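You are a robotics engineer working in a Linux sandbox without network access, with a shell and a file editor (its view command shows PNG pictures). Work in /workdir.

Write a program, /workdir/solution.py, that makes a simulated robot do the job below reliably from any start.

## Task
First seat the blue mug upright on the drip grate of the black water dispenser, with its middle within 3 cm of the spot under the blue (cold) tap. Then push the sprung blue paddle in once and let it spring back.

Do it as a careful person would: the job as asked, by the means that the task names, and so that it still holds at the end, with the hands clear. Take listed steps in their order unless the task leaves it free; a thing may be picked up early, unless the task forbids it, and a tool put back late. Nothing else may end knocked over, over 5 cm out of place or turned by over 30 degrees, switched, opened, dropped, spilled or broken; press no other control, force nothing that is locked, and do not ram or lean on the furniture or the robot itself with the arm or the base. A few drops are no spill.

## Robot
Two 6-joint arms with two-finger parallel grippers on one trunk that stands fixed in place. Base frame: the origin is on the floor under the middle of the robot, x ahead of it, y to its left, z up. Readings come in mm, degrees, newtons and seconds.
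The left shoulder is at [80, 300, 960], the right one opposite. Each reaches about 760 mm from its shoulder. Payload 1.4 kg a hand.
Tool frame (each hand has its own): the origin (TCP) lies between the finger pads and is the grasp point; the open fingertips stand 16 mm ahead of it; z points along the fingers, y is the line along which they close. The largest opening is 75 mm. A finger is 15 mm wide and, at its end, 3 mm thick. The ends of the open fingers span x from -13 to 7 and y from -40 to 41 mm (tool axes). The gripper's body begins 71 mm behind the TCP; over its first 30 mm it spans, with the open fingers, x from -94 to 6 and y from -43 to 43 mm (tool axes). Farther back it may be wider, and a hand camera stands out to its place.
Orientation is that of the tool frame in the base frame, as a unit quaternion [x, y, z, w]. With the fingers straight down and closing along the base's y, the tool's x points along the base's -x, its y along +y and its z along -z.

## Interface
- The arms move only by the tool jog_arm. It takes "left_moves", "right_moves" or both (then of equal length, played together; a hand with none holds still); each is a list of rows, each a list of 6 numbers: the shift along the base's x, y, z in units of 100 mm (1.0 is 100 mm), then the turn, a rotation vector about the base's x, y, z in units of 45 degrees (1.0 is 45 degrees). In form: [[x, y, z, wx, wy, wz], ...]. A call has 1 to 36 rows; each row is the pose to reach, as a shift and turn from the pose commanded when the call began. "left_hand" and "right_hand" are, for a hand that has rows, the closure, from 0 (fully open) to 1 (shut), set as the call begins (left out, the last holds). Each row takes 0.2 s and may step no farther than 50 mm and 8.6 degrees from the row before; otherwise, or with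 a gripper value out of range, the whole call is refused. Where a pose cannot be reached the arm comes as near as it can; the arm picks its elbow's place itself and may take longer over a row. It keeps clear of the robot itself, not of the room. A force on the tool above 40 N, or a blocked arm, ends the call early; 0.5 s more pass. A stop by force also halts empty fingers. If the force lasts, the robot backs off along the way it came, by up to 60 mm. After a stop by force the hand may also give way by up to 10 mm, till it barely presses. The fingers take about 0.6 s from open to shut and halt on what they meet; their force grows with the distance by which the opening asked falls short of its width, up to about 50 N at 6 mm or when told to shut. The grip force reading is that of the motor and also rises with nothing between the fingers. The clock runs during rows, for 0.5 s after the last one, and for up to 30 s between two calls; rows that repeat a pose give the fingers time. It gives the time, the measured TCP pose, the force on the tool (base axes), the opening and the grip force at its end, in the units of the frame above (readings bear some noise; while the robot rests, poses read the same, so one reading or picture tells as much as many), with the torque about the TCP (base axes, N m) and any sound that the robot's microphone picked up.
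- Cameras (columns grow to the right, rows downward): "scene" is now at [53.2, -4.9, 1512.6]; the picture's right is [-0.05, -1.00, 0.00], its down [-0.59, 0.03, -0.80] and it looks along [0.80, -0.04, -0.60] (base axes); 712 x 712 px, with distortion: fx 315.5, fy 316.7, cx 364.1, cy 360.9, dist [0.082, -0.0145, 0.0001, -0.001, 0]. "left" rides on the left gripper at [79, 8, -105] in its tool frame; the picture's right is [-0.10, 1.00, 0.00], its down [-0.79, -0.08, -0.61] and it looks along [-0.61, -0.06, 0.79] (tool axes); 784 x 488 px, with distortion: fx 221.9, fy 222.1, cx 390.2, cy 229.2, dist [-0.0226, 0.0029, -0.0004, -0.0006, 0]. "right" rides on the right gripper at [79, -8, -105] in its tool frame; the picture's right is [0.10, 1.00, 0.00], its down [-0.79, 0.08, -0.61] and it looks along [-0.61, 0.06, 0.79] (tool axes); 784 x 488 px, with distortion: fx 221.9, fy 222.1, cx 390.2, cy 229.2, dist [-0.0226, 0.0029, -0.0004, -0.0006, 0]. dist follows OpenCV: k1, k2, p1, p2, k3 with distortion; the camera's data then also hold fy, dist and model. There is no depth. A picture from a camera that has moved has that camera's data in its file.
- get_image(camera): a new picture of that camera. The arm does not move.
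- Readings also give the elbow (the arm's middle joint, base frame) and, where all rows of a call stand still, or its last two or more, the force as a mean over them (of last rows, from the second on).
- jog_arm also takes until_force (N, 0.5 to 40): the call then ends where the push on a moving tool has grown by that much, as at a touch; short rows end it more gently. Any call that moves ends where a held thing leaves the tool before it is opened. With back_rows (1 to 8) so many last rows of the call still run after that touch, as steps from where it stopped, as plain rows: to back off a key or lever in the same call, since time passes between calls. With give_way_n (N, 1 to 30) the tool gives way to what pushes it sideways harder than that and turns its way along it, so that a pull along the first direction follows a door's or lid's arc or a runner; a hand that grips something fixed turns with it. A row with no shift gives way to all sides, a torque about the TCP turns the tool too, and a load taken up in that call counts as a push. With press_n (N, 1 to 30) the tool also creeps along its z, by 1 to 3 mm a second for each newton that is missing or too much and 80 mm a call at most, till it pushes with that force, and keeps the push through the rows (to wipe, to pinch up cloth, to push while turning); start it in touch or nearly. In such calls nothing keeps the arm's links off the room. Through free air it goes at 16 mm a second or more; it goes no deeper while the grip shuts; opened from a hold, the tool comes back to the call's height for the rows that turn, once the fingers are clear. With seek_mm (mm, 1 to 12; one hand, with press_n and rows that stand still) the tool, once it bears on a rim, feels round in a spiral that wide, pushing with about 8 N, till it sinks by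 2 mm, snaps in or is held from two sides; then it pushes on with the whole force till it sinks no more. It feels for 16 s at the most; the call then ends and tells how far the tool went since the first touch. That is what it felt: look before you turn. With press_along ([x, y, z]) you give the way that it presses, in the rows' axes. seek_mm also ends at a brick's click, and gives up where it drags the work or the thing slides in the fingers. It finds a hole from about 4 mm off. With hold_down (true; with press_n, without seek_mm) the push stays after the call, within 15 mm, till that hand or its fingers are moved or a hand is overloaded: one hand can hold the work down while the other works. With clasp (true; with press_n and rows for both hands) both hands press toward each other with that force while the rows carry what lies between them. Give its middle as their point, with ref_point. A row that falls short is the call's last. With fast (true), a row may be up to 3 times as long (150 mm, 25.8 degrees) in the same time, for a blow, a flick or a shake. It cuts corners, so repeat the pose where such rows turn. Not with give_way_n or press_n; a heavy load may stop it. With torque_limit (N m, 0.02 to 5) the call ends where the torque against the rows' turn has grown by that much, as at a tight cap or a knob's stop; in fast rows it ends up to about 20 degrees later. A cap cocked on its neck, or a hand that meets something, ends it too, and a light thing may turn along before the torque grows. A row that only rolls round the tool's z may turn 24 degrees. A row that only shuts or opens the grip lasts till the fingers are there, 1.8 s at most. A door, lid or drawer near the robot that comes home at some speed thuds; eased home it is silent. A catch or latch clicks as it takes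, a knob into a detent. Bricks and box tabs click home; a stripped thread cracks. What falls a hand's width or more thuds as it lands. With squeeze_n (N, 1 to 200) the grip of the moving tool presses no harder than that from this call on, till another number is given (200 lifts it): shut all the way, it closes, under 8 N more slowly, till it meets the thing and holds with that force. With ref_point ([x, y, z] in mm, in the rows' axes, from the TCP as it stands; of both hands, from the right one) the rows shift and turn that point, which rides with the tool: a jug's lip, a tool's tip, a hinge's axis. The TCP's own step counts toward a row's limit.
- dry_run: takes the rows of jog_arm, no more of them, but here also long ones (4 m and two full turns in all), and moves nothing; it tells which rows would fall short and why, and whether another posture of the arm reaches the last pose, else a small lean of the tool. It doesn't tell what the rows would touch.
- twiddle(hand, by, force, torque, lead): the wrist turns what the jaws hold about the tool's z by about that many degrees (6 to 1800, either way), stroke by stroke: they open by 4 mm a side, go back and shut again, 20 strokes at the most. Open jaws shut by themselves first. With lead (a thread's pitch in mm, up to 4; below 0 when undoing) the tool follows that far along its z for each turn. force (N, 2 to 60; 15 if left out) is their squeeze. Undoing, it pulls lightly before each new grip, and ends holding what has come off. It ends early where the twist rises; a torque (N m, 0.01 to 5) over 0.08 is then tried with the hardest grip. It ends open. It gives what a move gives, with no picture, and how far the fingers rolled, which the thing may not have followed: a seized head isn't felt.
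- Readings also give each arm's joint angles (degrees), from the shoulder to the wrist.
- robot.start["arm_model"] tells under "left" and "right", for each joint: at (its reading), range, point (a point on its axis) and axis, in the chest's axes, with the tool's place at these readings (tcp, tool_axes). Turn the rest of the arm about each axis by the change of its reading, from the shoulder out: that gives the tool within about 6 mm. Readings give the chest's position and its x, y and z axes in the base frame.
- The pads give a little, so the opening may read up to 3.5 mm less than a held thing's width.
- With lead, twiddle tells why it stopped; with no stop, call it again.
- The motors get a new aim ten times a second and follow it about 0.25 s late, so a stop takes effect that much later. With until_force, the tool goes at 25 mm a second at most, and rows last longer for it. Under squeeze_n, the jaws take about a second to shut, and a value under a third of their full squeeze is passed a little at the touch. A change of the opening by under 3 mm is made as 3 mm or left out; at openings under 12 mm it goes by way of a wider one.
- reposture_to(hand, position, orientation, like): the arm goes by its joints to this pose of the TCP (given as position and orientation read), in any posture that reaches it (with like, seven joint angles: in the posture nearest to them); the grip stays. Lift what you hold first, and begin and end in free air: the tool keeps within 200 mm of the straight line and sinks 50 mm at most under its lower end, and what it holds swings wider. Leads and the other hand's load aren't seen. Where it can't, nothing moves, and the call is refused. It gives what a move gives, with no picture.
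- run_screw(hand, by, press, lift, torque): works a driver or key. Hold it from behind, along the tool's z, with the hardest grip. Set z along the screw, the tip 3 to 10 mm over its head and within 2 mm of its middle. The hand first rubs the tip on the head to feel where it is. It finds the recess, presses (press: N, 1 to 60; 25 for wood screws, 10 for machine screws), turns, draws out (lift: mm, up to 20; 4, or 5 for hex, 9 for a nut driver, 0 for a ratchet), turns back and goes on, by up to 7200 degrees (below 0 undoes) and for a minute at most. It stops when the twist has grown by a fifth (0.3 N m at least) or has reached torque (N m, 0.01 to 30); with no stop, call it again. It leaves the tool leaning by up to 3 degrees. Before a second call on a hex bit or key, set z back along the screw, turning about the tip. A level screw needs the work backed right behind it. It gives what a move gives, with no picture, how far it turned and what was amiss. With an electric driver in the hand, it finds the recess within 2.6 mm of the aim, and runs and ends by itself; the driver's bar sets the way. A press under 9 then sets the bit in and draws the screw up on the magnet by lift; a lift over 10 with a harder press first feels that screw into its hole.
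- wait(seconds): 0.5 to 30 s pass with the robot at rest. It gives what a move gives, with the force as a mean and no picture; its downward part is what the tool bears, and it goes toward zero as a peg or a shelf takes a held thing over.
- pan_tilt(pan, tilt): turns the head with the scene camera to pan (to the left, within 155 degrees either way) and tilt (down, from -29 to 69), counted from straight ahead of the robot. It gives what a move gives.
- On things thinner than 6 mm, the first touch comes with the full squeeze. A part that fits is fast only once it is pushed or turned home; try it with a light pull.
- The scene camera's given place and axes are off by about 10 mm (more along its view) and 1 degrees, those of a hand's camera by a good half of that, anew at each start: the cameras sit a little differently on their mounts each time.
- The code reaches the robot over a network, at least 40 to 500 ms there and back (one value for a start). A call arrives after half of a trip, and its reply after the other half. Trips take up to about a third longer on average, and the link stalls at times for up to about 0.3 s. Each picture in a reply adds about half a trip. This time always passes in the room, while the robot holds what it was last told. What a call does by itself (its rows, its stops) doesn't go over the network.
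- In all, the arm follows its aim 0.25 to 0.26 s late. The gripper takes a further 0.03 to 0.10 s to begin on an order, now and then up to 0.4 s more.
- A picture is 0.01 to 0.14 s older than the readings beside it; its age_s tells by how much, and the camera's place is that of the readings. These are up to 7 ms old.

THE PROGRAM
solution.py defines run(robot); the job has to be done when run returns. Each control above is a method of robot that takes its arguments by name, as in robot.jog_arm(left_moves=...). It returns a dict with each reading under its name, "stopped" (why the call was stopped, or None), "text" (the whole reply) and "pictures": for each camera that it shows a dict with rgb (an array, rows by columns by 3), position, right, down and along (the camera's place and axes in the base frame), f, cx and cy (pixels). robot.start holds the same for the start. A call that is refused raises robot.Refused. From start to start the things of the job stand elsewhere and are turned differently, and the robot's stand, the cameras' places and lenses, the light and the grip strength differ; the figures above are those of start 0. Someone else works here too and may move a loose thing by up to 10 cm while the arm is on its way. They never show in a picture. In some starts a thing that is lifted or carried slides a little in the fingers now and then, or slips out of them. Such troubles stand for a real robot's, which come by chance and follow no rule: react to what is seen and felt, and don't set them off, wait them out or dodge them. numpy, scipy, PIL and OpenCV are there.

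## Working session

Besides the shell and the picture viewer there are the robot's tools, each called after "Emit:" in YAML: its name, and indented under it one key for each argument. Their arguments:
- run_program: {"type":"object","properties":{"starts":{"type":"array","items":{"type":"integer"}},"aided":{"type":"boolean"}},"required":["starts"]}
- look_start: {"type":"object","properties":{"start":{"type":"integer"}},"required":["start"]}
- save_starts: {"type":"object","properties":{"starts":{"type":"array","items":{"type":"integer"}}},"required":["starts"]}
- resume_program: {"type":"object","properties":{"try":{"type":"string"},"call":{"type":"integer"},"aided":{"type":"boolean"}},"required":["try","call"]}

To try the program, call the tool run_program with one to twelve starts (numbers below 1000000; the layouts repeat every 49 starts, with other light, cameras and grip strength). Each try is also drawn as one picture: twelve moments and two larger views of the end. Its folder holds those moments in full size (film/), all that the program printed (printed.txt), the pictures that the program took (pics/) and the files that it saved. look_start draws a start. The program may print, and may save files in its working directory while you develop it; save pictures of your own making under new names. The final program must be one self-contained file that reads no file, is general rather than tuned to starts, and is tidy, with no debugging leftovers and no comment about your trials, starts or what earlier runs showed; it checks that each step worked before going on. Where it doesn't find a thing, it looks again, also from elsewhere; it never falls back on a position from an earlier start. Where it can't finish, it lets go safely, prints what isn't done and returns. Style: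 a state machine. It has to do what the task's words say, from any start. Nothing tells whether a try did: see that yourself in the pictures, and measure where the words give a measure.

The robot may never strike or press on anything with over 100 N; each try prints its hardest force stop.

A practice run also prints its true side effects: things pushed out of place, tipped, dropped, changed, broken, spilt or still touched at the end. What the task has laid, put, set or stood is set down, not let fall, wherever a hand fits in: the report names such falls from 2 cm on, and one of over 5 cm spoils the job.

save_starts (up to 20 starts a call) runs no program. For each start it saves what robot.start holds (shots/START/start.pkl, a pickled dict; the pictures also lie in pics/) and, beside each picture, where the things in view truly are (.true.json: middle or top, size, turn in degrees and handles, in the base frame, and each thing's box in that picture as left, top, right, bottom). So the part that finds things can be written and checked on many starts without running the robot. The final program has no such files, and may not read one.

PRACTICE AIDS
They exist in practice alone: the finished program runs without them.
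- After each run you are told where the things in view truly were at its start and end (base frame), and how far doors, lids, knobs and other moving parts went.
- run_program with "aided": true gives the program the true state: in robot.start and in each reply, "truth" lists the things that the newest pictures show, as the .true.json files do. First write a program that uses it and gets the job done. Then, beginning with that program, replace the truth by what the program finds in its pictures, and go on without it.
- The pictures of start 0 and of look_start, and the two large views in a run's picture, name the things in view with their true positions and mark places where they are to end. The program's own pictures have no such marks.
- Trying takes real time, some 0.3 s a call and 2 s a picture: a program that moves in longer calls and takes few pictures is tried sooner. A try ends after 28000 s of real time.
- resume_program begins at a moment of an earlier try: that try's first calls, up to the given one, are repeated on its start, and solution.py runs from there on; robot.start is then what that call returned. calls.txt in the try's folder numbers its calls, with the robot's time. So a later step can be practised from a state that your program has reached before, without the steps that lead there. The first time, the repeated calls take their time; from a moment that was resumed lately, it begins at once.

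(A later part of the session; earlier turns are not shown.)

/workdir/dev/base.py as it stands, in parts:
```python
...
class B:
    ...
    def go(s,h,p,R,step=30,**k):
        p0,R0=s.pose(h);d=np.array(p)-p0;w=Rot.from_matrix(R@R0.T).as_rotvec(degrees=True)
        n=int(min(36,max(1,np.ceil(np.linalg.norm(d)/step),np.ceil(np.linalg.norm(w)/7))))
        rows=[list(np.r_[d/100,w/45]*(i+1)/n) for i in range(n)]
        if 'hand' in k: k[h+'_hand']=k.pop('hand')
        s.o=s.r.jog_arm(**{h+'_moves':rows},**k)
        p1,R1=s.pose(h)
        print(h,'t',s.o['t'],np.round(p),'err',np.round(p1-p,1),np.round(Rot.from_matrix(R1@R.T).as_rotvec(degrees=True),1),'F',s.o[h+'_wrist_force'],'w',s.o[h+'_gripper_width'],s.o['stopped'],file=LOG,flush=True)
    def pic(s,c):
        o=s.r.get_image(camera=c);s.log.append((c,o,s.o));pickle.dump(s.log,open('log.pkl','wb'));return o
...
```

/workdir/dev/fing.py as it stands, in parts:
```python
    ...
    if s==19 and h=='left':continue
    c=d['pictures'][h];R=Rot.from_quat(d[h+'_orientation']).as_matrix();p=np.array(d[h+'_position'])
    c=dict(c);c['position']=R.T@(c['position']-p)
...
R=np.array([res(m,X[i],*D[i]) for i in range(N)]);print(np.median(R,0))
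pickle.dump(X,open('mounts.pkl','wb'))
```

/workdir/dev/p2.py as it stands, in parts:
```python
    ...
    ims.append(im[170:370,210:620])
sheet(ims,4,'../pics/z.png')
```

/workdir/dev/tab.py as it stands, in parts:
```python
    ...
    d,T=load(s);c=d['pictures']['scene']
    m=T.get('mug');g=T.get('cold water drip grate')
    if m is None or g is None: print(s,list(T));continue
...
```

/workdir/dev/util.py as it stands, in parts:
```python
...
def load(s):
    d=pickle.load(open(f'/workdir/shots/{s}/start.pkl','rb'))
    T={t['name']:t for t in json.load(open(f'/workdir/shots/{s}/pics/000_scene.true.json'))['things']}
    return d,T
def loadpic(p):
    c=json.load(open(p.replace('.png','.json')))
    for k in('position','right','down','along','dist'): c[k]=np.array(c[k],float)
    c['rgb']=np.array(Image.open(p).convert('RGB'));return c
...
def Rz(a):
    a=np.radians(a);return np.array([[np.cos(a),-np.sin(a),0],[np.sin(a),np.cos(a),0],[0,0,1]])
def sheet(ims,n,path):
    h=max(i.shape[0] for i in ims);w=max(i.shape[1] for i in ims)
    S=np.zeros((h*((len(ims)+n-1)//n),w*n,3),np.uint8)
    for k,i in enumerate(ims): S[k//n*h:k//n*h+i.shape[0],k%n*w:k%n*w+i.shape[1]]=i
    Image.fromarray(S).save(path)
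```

```bash
cd /workdir/dev; cat > vis0.py <<'E'
import cv2, numpy as np
from scipy.ndimage import map_coordinates
from scipy.optimize import least_squares
from scipy.spatial.transform import Rotation
K=dict(pw=20.,pb=164.,pt=282.,R=39.,H=95.,rb=5.,front=-60.,yl=195.,yr=-91.,edge=-235.,nose=18.)
def turn(v): return Rotation.from_rotvec(v,degrees=True).as_matrix()
def heading(a):
    a=np.radians(a);return np.stack([np.cos(a),np.sin(a),0*a],-1)
class View:
    def __init__(s,pic,R,p,anchor):
        s.pic=pic;s.R=R;s.p=p;s.anchor=anchor;s.e=np.zeros(6)
        f=pic['rgb'].astype(np.float32);s.blue=f[...,2]-f[...,0];s.grey=f.mean(2);s.mask=np.zeros(s.grey.shape,np.uint8)
    def pose(s,e=None):
        e=s.e if e is None else e;Q=turn(e[3:]);return Q@s.R,s.anchor+e[:3]+Q@(s.p-s.anchor)
    def project(s,P,e=None):
        R,p=s.pose(e);c=s.pic;Q=(np.atleast_2d(P)-p)@R;z=np.maximum(Q[:,2],1);x=np.clip(Q[:,0]/z,-2.5,2.5);y=np.clip(Q[:,1]/z,-2,2)
        k1,k2,p1,p2,k3=c['dist'];r=np.minimum(x*x+y*y,5);g=1+k1*r+k2*r*r+k3*r**3
        return np.c_[c['cx']+c['f']*(x*g+2*p1*x*y+p2*(r+2*x*x)),c['cy']+c['fy']*(y*g+p1*(r+2*y*y)+2*p2*x*y)]
    def free(s,uv,m=3):
        h,w=s.mask.shape;ok=(uv[:,0]>m)&(uv[:,0]<w-1-m)&(uv[:,1]>m)&(uv[:,1]<h-1-m)
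        i=np.clip(uv,0,[w-1,h-1]).astype(int);return ok&(s.mask[i[:,1],i[:,0]]==0)
    def hull(s,P,n):
        uv=s.project(P);i=cv2.convexHull(uv.astype(np.float32),returnPoints=False)[:,0];i=np.r_[i,i[0]]
        d=np.diff(uv[i],axis=0);l=np.hypot(*d.T)+1e-9;c=np.r_[0,np.cumsum(l)];t=(np.arange(n)+.5)/n*c[-1];k=np.searchsorted(c,t)-1
        Q=P[i[k]]+((t-c[k])/l[k])[:,None]*(P[i[k+1]]-P[i[k]]);N=np.c_[d[k,1],-d[k,0]]/l[k,None]
        return Q,N*np.sign(np.sum(N*(s.project(Q)-uv.mean(0))))
    def curve(s,P,out):
        uv=s.project(P);d=np.gradient(uv,axis=0);N=np.c_[d[:,1],-d[:,0]]/(np.hypot(*d.T)[:,None]+1e-9)
        return P,N*np.sign(np.sum(N*(s.project(P+out)-uv),1))[:,None]
def search(img,uv,N,reach,thr):
    t=np.arange(-reach-1,reach+1.01,.25);q=uv[:,None]+t[None,:,None]*N[:,None]
    v=map_coordinates(img,[q[...,1],q[...,0]],order=1,mode='nearest');g=v[:,:-8]-v[:,8:];t=t[4:-4]
    k=g.argmax(1);pk=g.max(1);w=np.maximum(g-.7*pk[:,None],0)*(abs(t[None]-t[k][:,None])<2)
    off=(w*t).sum(1)/(w.sum(1)+1e-9)
    return uv+off[:,None]*N,(pk>thr)&(k>0)&(k<len(t)-1)
def paddle(y,K):
    r=3;a=np.radians(np.arange(0,360,30));S=np.array([[np.sin(b),np.cos(b)*np.cos(c),np.cos(b)*np.sin(c)] for b in np.radians([-90,-60,-30,0,30,60,90]) for c in a])*r
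    return np.concatenate([S+[x,y+dy,z] for x in(-59+r,-49-r) for dy in(-K['pw']+r,K['pw']-r) for z in(K['pb']+r,K['pt']-r)])
def body(K):
    a=heading(np.arange(0,360,5.));rb=K['rb']
    return np.concatenate([a*r+[0,0,z] for r,z in[(K['R']-rb,0),(K['R']-.3*rb,.3*rb),(K['R'],rb),(K['R'],K['H'])]])
def edges(v,M,K):
    E={};eye=v.pose()[1]
    E['cold']=(*v.hull(paddle(0,K),50),v.blue,20);E['hot']=(*v.hull(paddle(104,K),50),-v.blue,20)
    P,N=v.hull(body(K)+M,90);E['mug']=(P,N,v.blue,12)
    az=np.degrees(np.arctan2(*(eye-M)[1::-1]));E['rim']=(*v.curve(M+K['R']*heading(az+np.linspace(-55,55,20))+[0,0,K['H']],np.array([0,0,1.])),v.blue,12)
    y=np.linspace(-55,160,30);E['base']=(*v.curve(np.c_[0*y+K['front'],y,0*y-40],np.array([-1.,0,-1])),-v.grey,15)
    y=np.linspace(-400,400,50);c=np.array([K['edge']+K['nose'],-40-K['nose']]);d=eye[[0,2]]-c;b=np.arctan2(d[1],d[0])+np.arccos(min(1,K['nose']/np.hypot(*d)))
    E['edge']=(*v.curve(np.c_[0*y+c[0]+K['nose']*np.cos(b),y,0*y+c[1]+K['nose']*np.sin(b)],np.array([np.cos(b),0,np.sin(b)])),v.grey,15)
    return E
FOUT=np.array([[5.7,40.9,16],[2.7,46.7,-5],[3.1,56.3,-30],[5,62.5,-50]]);FIN=np.array([[5.7,37.5,16],[-8.5,37.5,10],[-75.5,43.8,-55]])
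E
cat > cal.py <<'E'
from util import *
from vis0 import *
X=pickle.load(open('mounts.pkl','rb'));X[:,0]+=4.5
def mount(s,h): i=2*s+(h=='right');return X[i-(i>38)]
V=[]
def add(s,cam,pic,o,m):
    d,T=load(s);g=T['cold water drip grate'];F=Rz(g['yaw']+90).T;G=np.array(g['top'])
    R=np.c_[pic['right'],pic['down'],pic['along']];p=pic['position'];a=p
    if cam!='scene':
        Rt=Rotation.from_quat(o[cam+'_orientation']).as_matrix();a=np.array(o[cam+'_position']);x=mount(s,cam)
        p=p+Rt@x[:3];R=Rt@turn(x[3:])@Rt.T@R
    v=View(pic,F@R,F@(p-G),F@(a-G));v.cam=cam;v.s=s
    if cam!='scene':
        w=o[cam+'_gripper_width']/2
        for P in [np.array([[7,w-1,18],[7,w+4,18],[-14,w-1,16],[6,w+32,-64],[6,w-1,-70],[-95,w-1,-60],[-95,w+30,-60]])*[1,sg,1] for sg in(1,-1)]+[np.array([[x,y,z] for x in(-5,-95) for y in(-55,55) for z in(-62,-130)])]:
            cv2.fillConvexPoly(v.mask,cv2.convexHull(v.project((P@Rt.T+a-G)@F.T).astype(np.int32)),1)
        v.mask=cv2.dilate(v.mask,np.ones((5,5)))
    v.yaw=m['yaw']-g['yaw']-90;v.M=F@(np.array(m['centre'])-G)-19*heading(v.yaw);v.M[2]=-40;V.append(v)
for s in range(0,49,3): d,T=load(s);add(s,'scene',d['pictures']['scene'],d,T['mug'])
for run,s,idx in(('005_start16',16,[0,2,8,9,10,12,13,14]),('006_start47',47,[0,1,2,4,5]),('007_start16',16,[0,4,6]),('007_start47',47,[0,4,6])):
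    L=pickle.load(open(f'../runs/{run}/log.pkl','rb'))
    for i in idx:
        c,o,r=L[i];add(s,c,o['pictures'][c],r,[t for t in o['truth'] if t['name']=='mug'][0])
def match(v,reach,names):
    out={}
    for k,(P,N,img,thr) in edges(v,v.M,K).items():
        if k not in names:continue
        uv=v.project(P);q,ok=search(img,uv,N,reach,thr);ok&=v.free(uv)&v.free(q)
        if k=='mug':ok&=P[:,2]<50
        out[k]=(P[ok],N[ok],q[ok],ok)
    return out
def refine(v,reach,names):
    m=match(v,reach,names);P,N,q=[np.concatenate([x[i] for x in m.values()]) for i in range(3)]
    sg=np.array([10,10,10,1,1,1.]) if v.cam=='scene' else np.array([6,6,6,3,3,3.])
    v.e=least_squares(lambda e:np.r_[np.sum((v.project(P,e)-q)*N,1),e/sg],v.e,loss='soft_l1',f_scale=max(.5,reach/6)).x
A=['cold','hot','mug','rim']
for v in V:
    for reach in(25,15,8,4,3) if v.cam!='scene' else (12,8,4,2,2):refine(v,reach,A)
if __name__=='__main__':
  np.set_printoptions(precision=1,suppress=True,linewidth=150)
  pickle.dump(V,open('V.pkl','wb'))
  ims=[]
  for i,v in enumerate(V):
    m=match(v,3,A)
    if v.cam!='scene':print(i,v.s,v.cam,v.e,[(len(x[0]),round(float(np.mean(np.sum((x[2]-v.project(x[0]))*x[1],1))),1)) for x in m.values() if len(x[0])])
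    im=(255*(v.pic['rgb']/255)**.6).astype(np.uint8)
    for k,(P,N,_,_) in edges(v,v.M,K).items():
        for q in v.project(P):cv2.circle(im,tuple(np.round(q).astype(int)),1,(0,255,0) if v.free(q[None])[0] else (255,255,0),-1)
    ims.append(im[::-1,::-1] if v.cam!='scene' else im[120:608])
  sheet([ims[i] for i in(2,19,20,23)],2,'../pics/z.png')
E
python3 cal.py
```

```text
17 16 left [-3.6 -4.2  4.4  0.4 -4.9 -0.3] [(50, 0.2), (13, 0.0), (52, -0.2), (20, -0.2)]
18 16 right [ 2.3 -0.1 -5.5 -0.9  1.  -2. ] [(50, -0.0), (29, 0.0), (18, 0.0), (20, -0.1)]
19 16 right [-1.   0.8 -3.5 -0.8  1.9 -1.6] [(38, 0.3), (50, 0.1), (59, -0.1), (20, -0.0)]
20 16 left [-2.1  0.5 12.5  1.2 -2.1 -2.5] [(39, 0.3), (17, 0.0), (62, -0.2), (20, 0.1)]
21 16 left [-5.8 -4.1 10.1  1.3 -1.3 -0.9] [(21, 0.3), (4, 0.9), (64, -0.4), (20, 0.1)]
22 16 left [-1.6 -2.5 13.1  3.3 -2.9 -1.3] [(32, -0.1), (17, -0.2), (63, -0.4), (14, -0.1)]
23 16 left [-10.   -9.2  12.4   1.3  -1.    0. ] [(12, 0.0), (66, -0.2), (20, 0.1)]
24 16 left [-8.2 -3.5  7.2  0.3 -2.7 -3.3] [(50, 0.4), (25, 0.2), (17, -0.1), (20, 0.1)]
25 47 left [-3.2  6.6  5.2 -1.2  3.3 -0.4] [(13, -0.0), (64, -0.1), (20, 0.1)]
26 47 right [  5.7  -7.2 -11.   -3.7   5.1   2.3] [(8, -0.0), (60, -0.1), (4, 0.2)]
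27 47 right [ 3.1 -5.5  0.6 -4.9  7.   2.9] [(13, 0.0), (32, 0.0)]
28 47 right [  4.3  -2.9 -13.9  -1.5   3.1   1.8] [(21, 0.5), (17, -0.1), (41, -0.0), (11, -0.1)]
29 47 right [  4.   -3.3 -13.3  -1.8   3.4   2.3] [(13, 0.0), (11, 0.1), (38, -0.1), (10, 0.0)]
30 16 right [ 2.1  2.1 -5.4 -1.6  2.7 -1. ] [(21, 0.2), (55, 0.0), (20, -0.1)]
31 16 right [ 2.5 -6.4  0.3 -1.9  0.6  0.9] [(14, 0.0), (52, -0.0), (9, 0.0)]
32 16 right [ 2.  -1.  -6.  -1.7  1.9 -0.9] [(27, 0.2), (48, -0.2), (67, 0.1), (20, -0.2)]
33 47 right [  2.3  -0.4 -41.3  13.4  -1.    1.6] [(3, 0.4), (37, -0.1), (14, 0.2)]
34 47 right [  7.2 -14.1 -11.   -3.8   3.2   4.1] [(10, 0.1), (43, -0.0), (9, 0.1)]
35 47 right [  4.8  -3.2 -17.2  -3.4   1.8   0.9] [(31, 0.2), (50, 0.3), (67, 0.2), (20, -0.2)]
```

View /workdir/pics/z.png

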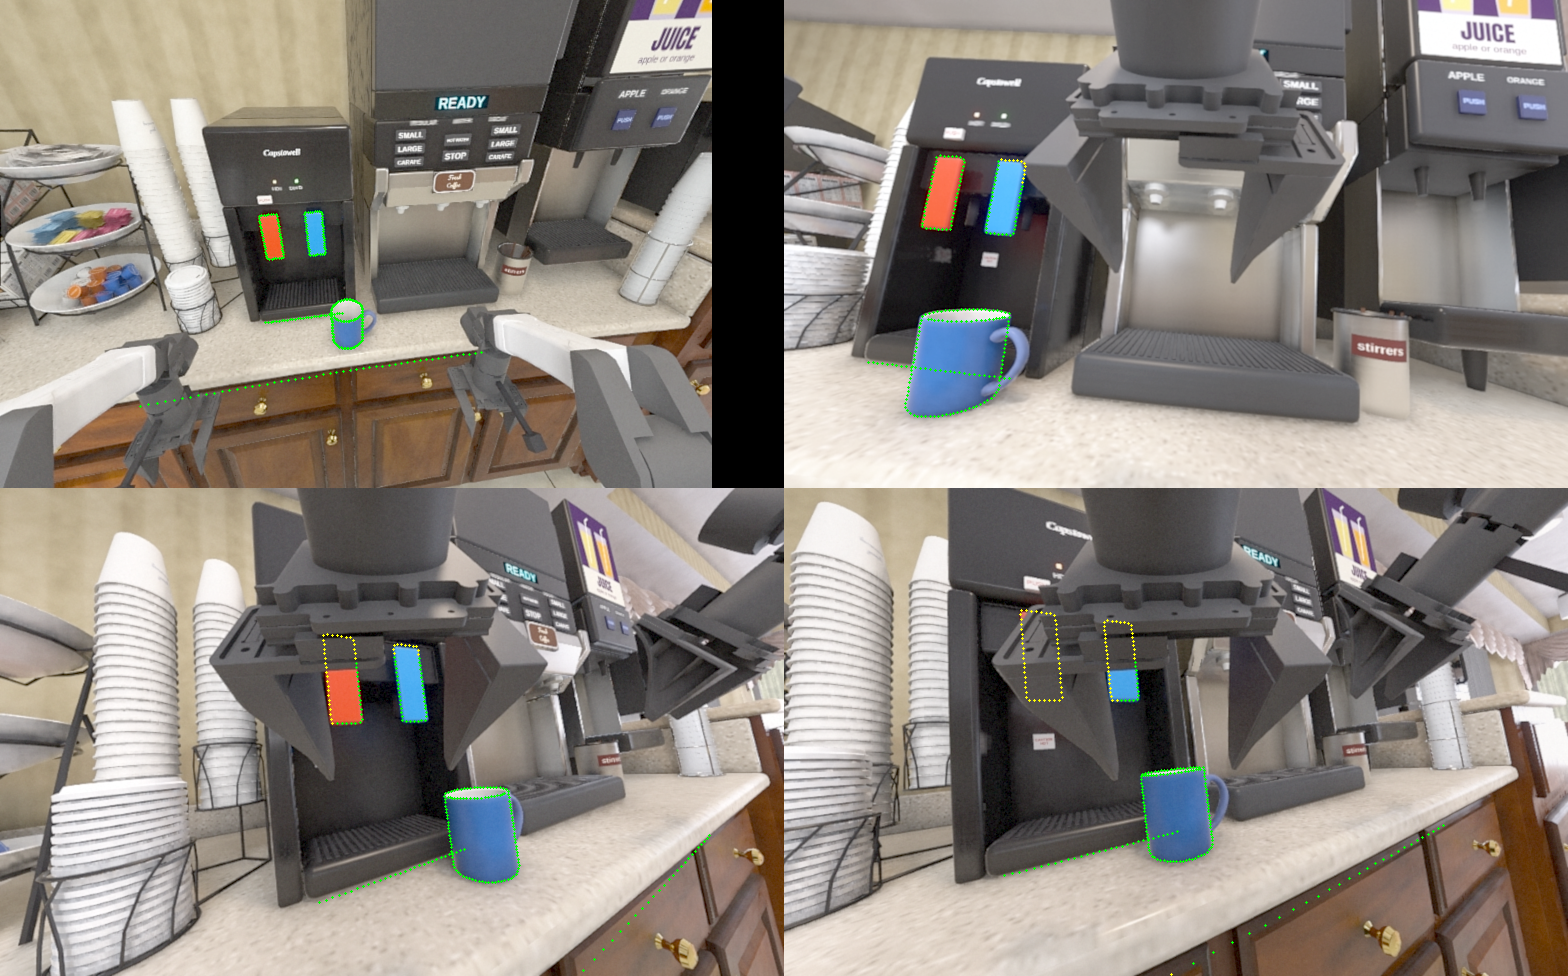

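```bash
cd /workdir/dev; cat > cal2.py <<'E'
from cal import *
np.set_printoptions(precision=1,suppress=True,linewidth=150)
W=[V[i] for i in list(range(17))+[17,18,19,20,21,22,23,24,25,28,29,30,32,35]]
K['edge']=-222;K['front']=-56
B=A+['base','edge'];keys=['pw','pb','pt','R','H','rb','front','edge','nose']
for reach in(8,5,3,2,2):
    Ms=[match(v,reach,B) for v in W]
    def rs(v,m,e,Kx):
        E=edges(v,v.M,Kx)
        return np.concatenate([np.sum((v.project(E[k][0][m[k][3]],e)-m[k][2])*m[k][1],1) for k in B if m[k][3].any()])
    for it in range(3):
        n=len(keys);Hh=np.zeros((n+6*len(W),)*2);g=np.zeros(len(Hh))
        for i,(v,m) in enumerate(zip(W,Ms)):
            r=rs(v,m,v.e,K);J=[(rs(v,m,v.e,{**K,k:K[k]+.05})-r)/.05 for k in keys]+[(rs(v,m,v.e+d*.01,K)-r)/.01 for d in np.eye(6)]
            J=np.array(J).T;w=1/(1+(r/(reach/4))**2)*4;ix=np.r_[np.arange(n),n+6*i+np.arange(6)]
            Hh[np.ix_(ix,ix)]+=J.T@(J*w[:,None]);g[ix]+=J.T@(w*r)
            sg=np.array([10,10,10,1,1,1.]) if v.cam=='scene' else np.array([8,8,8,3,3,3.]);Hh[ix[n:],ix[n:]]+=1/sg**2;g[ix[n:]]+=v.e/sg**2
        d=-np.linalg.solve(Hh+1e-6*np.eye(len(g)),g)
        for j,k in enumerate(keys):K[k]+=d[j]
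        for i,v in enumerate(W):v.e=v.e+d[n+6*i:n+6*i+6]
    print({k:round(float(K[k]),1) for k in keys})
for v in W[12:]:print(v.s,v.cam,v.e,[(k,len(x[0]),round(float(np.median(np.sum((x[2]-v.project(x[0]))*x[1],1))),1)) for k,x in match(v,3,['base','edge']).items() if len(x[0])])
def ortho(v,o,a,b,ra,rb,sc,step):
    s=np.arange(ra[0],ra[1],1/sc);t=np.arange(rb[1],rb[0],-1/sc);S,T=np.meshgrid(s,t)
    uv=v.project(np.array(o)+S.reshape(-1,1)*a+T.reshape(-1,1)*b).reshape(*S.shape,2).astype(np.float32)
    im=cv2.remap((255*(v.pic['rgb']/255)**.5).astype(np.uint8),uv,None,cv2.INTER_CUBIC)
    for x in range(ra[0],ra[1],step):u=int((x-ra[0])*sc);im[::4,u]=(0,255,0);cv2.putText(im,str(x),(u,12),0,.35,(255,255,0))
    for y in range(rb[1],rb[0],-step):u=int((rb[1]-y)*sc);im[u,::4]=(0,255,0);cv2.putText(im,str(y),(0,u),0,.35,(255,255,0))
    return im
ex,ey,ez=np.eye(3)
sheet([ortho(V[19],[K['front'],0,0],-ey,ez,(-220,500),(-60,340),1.3,40),ortho(V[2],[0,0,-40],-ey,ex,(-400,560),(-280,240),.97,40),ortho(V[6],[0,0,0],-ey,ex,(-220,240),(-140,120),2,20),np.hstack([ortho(V[i],V[i].M,heading(V[i].yaw),ez,(30,90),(-0,100),5,10) for i in(19,29,30)])],2,'../pics/z.png')
pickle.dump(V,open('V.pkl','wb'))
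E
python3 cal2.py
```

```text
{'pw': 20.8, 'pb': 164.4, 'pt': 280.0, 'R': 38.1, 'H': 94.6, 'rb': 6.9, 'front': -52.6, 'edge': -215.5, 'nose': 20.9}
{'pw': 20.8, 'pb': 164.8, 'pt': 280.4, 'R': 38.0, 'H': 94.8, 'rb': 7.2, 'front': -52.1, 'edge': -214.6, 'nose': 21.4}
{'pw': 20.8, 'pb': 164.7, 'pt': 280.4, 'R': 37.9, 'H': 94.8, 'rb': 7.1, 'front': -52.1, 'edge': -214.5, 'nose': 21.6}
{'pw': 20.8, 'pb': 164.7, 'pt': 280.4, 'R': 37.8, 'H': 94.8, 'rb': 7.0, 'front': -52.0, 'edge': -214.3, 'nose': 21.7}
{'pw': 20.8, 'pb': 164.7, 'pt': 280.5, 'R': 37.8, 'H': 94.8, 'rb': 6.9, 'front': -52.0, 'edge': -214.2, 'nose': 21.7}
36 scene [ 17.3   6.4 -17.1  -0.    0.3  -1.4] [('base', 21, 0.1), ('edge', 37, 0.0)]
39 scene [ 0.2  0.9 -4.4 -0.5  0.5  0.9] [('base', 30, 0.0), ('edge', 35, -0.1)]
42 scene [-4.4 -7.4  4.6  1.2  0.1 -0.5] [('base', 17, 0.1), ('edge', 37, 0.1)]
45 scene [ -7.7 -12.3  -1.6   0.1   0.6  -1.2] [('base', 17, -0.1), ('edge', 41, 0.0)]
48 scene [ 1.7  7.8 -1.8  0.4 -0.  -1.8] [('base', 15, -0.0), ('edge', 43, 0.1)]
16 left [-2.2 -6.   3.7  0.2 -5.  -0.2] [('base', 2, 0.2), ('edge', 24, -0.2)]
16 right [ 6.5 -2.2 -5.9 -0.5  0.6 -0.7] []
16 right [ 4.3  1.2 -4.8 -0.6  1.8 -1.1] [('base', 9, -0.6)]
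16 left [-5.2 -4.6  9.7  0.8 -2.9 -0.7] [('base', 27, -0.1), ('edge', 25, 0.0)]
16 left [-5.3 -5.6  8.8  0.9 -2.1 -0.5] [('base', 24, 0.1)]
16 left [-4.  -2.   8.9  2.1 -3.7 -0.7] [('base', 29, 0.1), ('edge', 33, -0.1)]
16 left [-7.6 -9.1  9.9  0.9 -2.1 -0.5] [('base', 24, 0.1), ('edge', 27, -0.0)]
16 left [-8.4 -5.7  6.4  0.5 -3.2 -2.2] [('base', 1, -2.0)]
47 left [-5.   2.3  1.7 -2.1  2.7  0.6] [('base', 30, 0.0), ('edge', 31, -0.1)]
47 right [  4.2   0.4 -14.5  -1.4   2.3   0.8] [('base', 5, 0.0), ('edge', 35, -0.0)]
47 right [  2.8   0.6 -13.3  -2.    2.1   0.6] [('base', 8, 0.2), ('edge', 35, -0.0)]
16 right [ 3.4  4.5 -5.9 -1.4  1.8 -1.4] [('base', 7, 0.0), ('edge', 31, 0.0)]
16 right [ 3.9 -0.3 -7.4 -1.3  1.  -1. ] [('base', 14, 0.4), ('edge', 30, -0.1)]
47 right [  6.8  -1.  -17.8  -3.1   1.3   0.7] [('base', 11, 0.2), ('edge', 33, 0.0)]
```

View /workdir/pics/z.png

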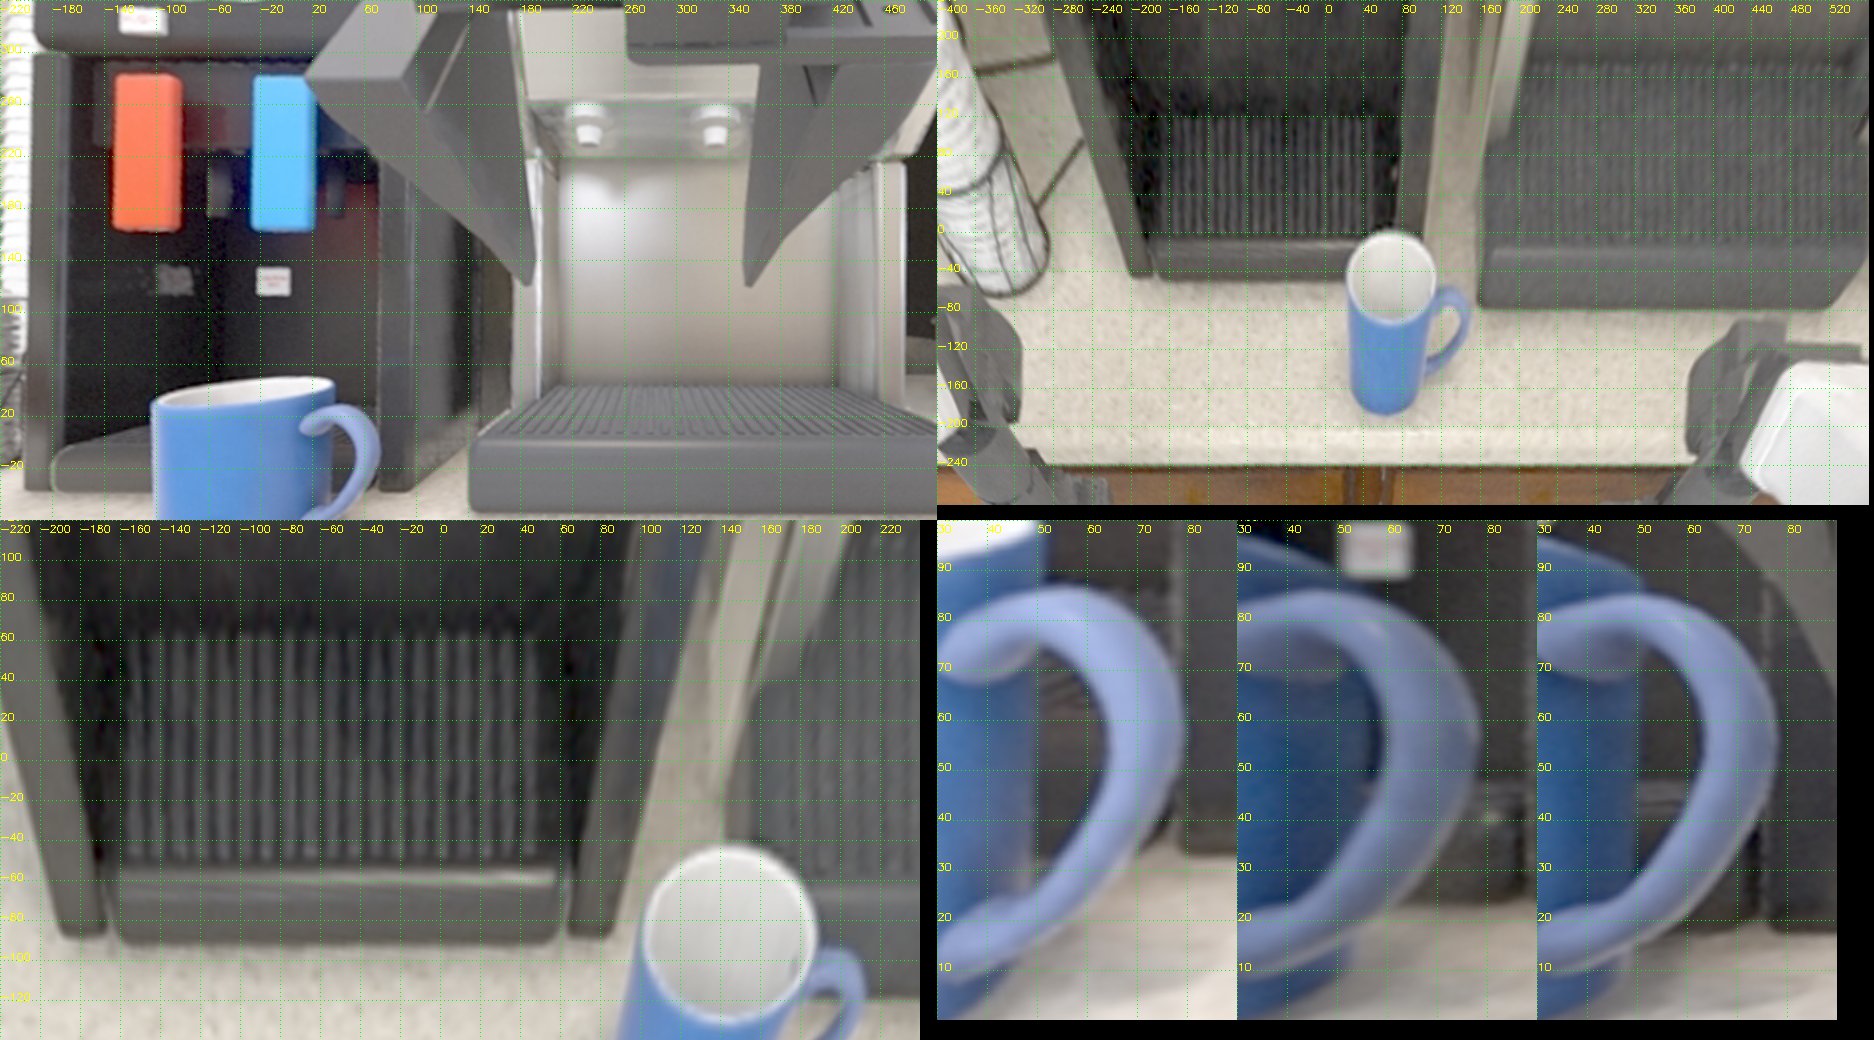

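```bash
cd /workdir/dev; cat > p3.py <<'E'
from util import *
from vis0 import *
np.set_printoptions(precision=2,suppress=True,linewidth=150)
V=pickle.load(open('V.pkl','rb'))
K.update(R=37.8,rb=7)
H=np.array([(45,79),(53,81),(61,78.5),(67,72),(70.5,63),(71,54),(69.5,45),(65,36),(58,27),(50,20.5)])
Z=[];
for i in list(range(17))+[17,18,19,20,21,22,23,24,25,28,29,30,32,35]:
    v=V[i];eye=v.pose()[1];az=np.degrees(np.arctan2(*(eye-v.M)[1::-1]))
    g=lambda P:np.median([v.pic['rgb'][int(round(q[1])),int(round(q[0]))] for q in v.project(P) if v.free(q[None])[0]] or [[0,0,0]],0)
    h=g(v.M+H[:,:1]*heading(v.yaw)+H[:,1:]*[0,0,1]);b=g(np.array([v.M+38*heading(az+a)+[0,0,z] for a in np.arange(-60,61.,15) for z in range(15,90,10)]))
    if i in(0,2,4,6,8,10,12,19,20,25,28,30,32,35):print(i,v.cam,'handle',h,'body',b,np.array([h[0]/h[2],b[0]/b[2],h[0]/h[1],b[0]/b[1]]),'cold',g([[-59,0,175]]),'hot',g([[-59,104,175]]),'ctr',g([[-170,y,-40] for y in range(-300,300,20)]))
    if i>16:
        P,N=v.hull(body(K)+v.M,200);uv=v.project(P);q,ok=search(v.blue,uv,N,2.5,12);ok&=v.free(uv)
        Z+=list(np.c_[P[:,2]+40,np.sum((q-uv)*N,1)*((P-eye)@v.pose()[0][:,2])/222][ok])
Z=np.array(Z);print([(z,round(float(np.median(Z[(Z[:,0]>=z)&(Z[:,0]<z2),1])),2)) for z,z2 in zip([0,1,3,7,12,20,30,45,60,75,85],[1,3,7,12,20,30,45,60,75,85,93])])
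E
python3 p3.py
```

```text
0 scene handle [ 88.5 105.  157. ] body [ 43.5  81.5 155. ] [0.56 0.28 0.84 0.53] cold [ 24. 138. 238.] hot [233.  56.  26.] ctr [191.5 179.  163.5]
2 scene handle [ 79.5  92.  131. ] body [ 44.5  81.  145. ] [0.61 0.31 0.86 0.55] cold [ 22. 136. 229.] hot [230.  48.  12.] ctr [187.  172.5 151.5]
4 scene handle [ 73.5  88.  130. ] body [ 41.   75.  131.5] [0.57 0.31 0.84 0.55] cold [ 15. 124. 214.] hot [224.  63.  37.] ctr [172.5 162.  146. ]
6 scene handle [ 65.  79. 122.] body [ 42.  78. 145.] [0.53 0.29 0.82 0.54] cold [ 23. 137. 237.] hot [241.  52.  12.] ctr [193.5 183.  163.5]
8 scene handle [ 73.5  93.  143.5] body [ 38.5  78.  146.5] [0.51 0.26 0.79 0.49] cold [ 19. 131. 239.] hot [215.  49.  15.] ctr [184.5 183.  171. ]
10 scene handle [ 87.5  99.5 140. ] body [ 48.5  86.  146.5] [0.62 0.33 0.88 0.56] cold [ 22. 138. 236.] hot [255.  62.  21.] ctr [212.5 194.  170. ]
12 scene handle [124.  146.5 212. ] body [ 69.5 127.  234.5] [0.58 0.3  0.85 0.55] cold [ 61. 200. 255.] hot [255.  84.  47.] ctr [253.5 247.5 236.5]
19 right handle [ 90.5 110.  171.5] body [ 39.   83.5 165.5] [0.53 0.24 0.82 0.47] cold [ 42. 155. 254.] hot [248.  62.  28.] ctr [235. 221. 205.]
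20 left handle [ 55.   80.  140.5] body [ 32.   66.5 126.5] [0.39 0.25 0.69 0.48] cold [ 34. 136. 233.] hot [227.  49.  20.] ctr [201. 181. 166.]
25 left handle [ 27.5  69.5 145.5] body [ 24.  55. 110.] [0.19 0.22 0.4  0.44] cold [ 34. 122. 220.] hot [0. 0. 0.] ctr [176. 161. 145.]
28 right handle [46.5 56.  85.5] body [ 25.  53. 100.] [0.54 0.25 0.83 0.47] cold [ 31. 129. 232.] hot [0. 0. 0.] ctr [171. 164. 152.]
30 right handle [50.5 61.  98.5] body [ 27.   57.  118.5] [0.51 0.23 0.83 0.47] cold [0. 0. 0.] hot [220.  52.  26.] ctr [178. 166. 155.]
32 right handle [ 56.5  69.5 110.5] body [ 29.   55.5 100.5] [0.51 0.29 0.81 0.52] cold [ 34. 131. 233.] hot [224.  52.  28.] ctr [177.  165.  153.5]
35 right handle [ 53.5  65.  104. ] body [ 30.   59.5 101. ] [0.51 0.3  0.82 0.5 ] cold [ 35. 131. 227.] hot [218.  53.  31.] ctr [172.5 159.5 145. ]
[(0, -0.08), (1, 0.03), (3, 0.03), (7, -0.55), (12, -0.47), (20, -0.2), (30, 0.24), (45, 0.52), (60, 0.92), (75, 0.96), (85, 1.17)]
```

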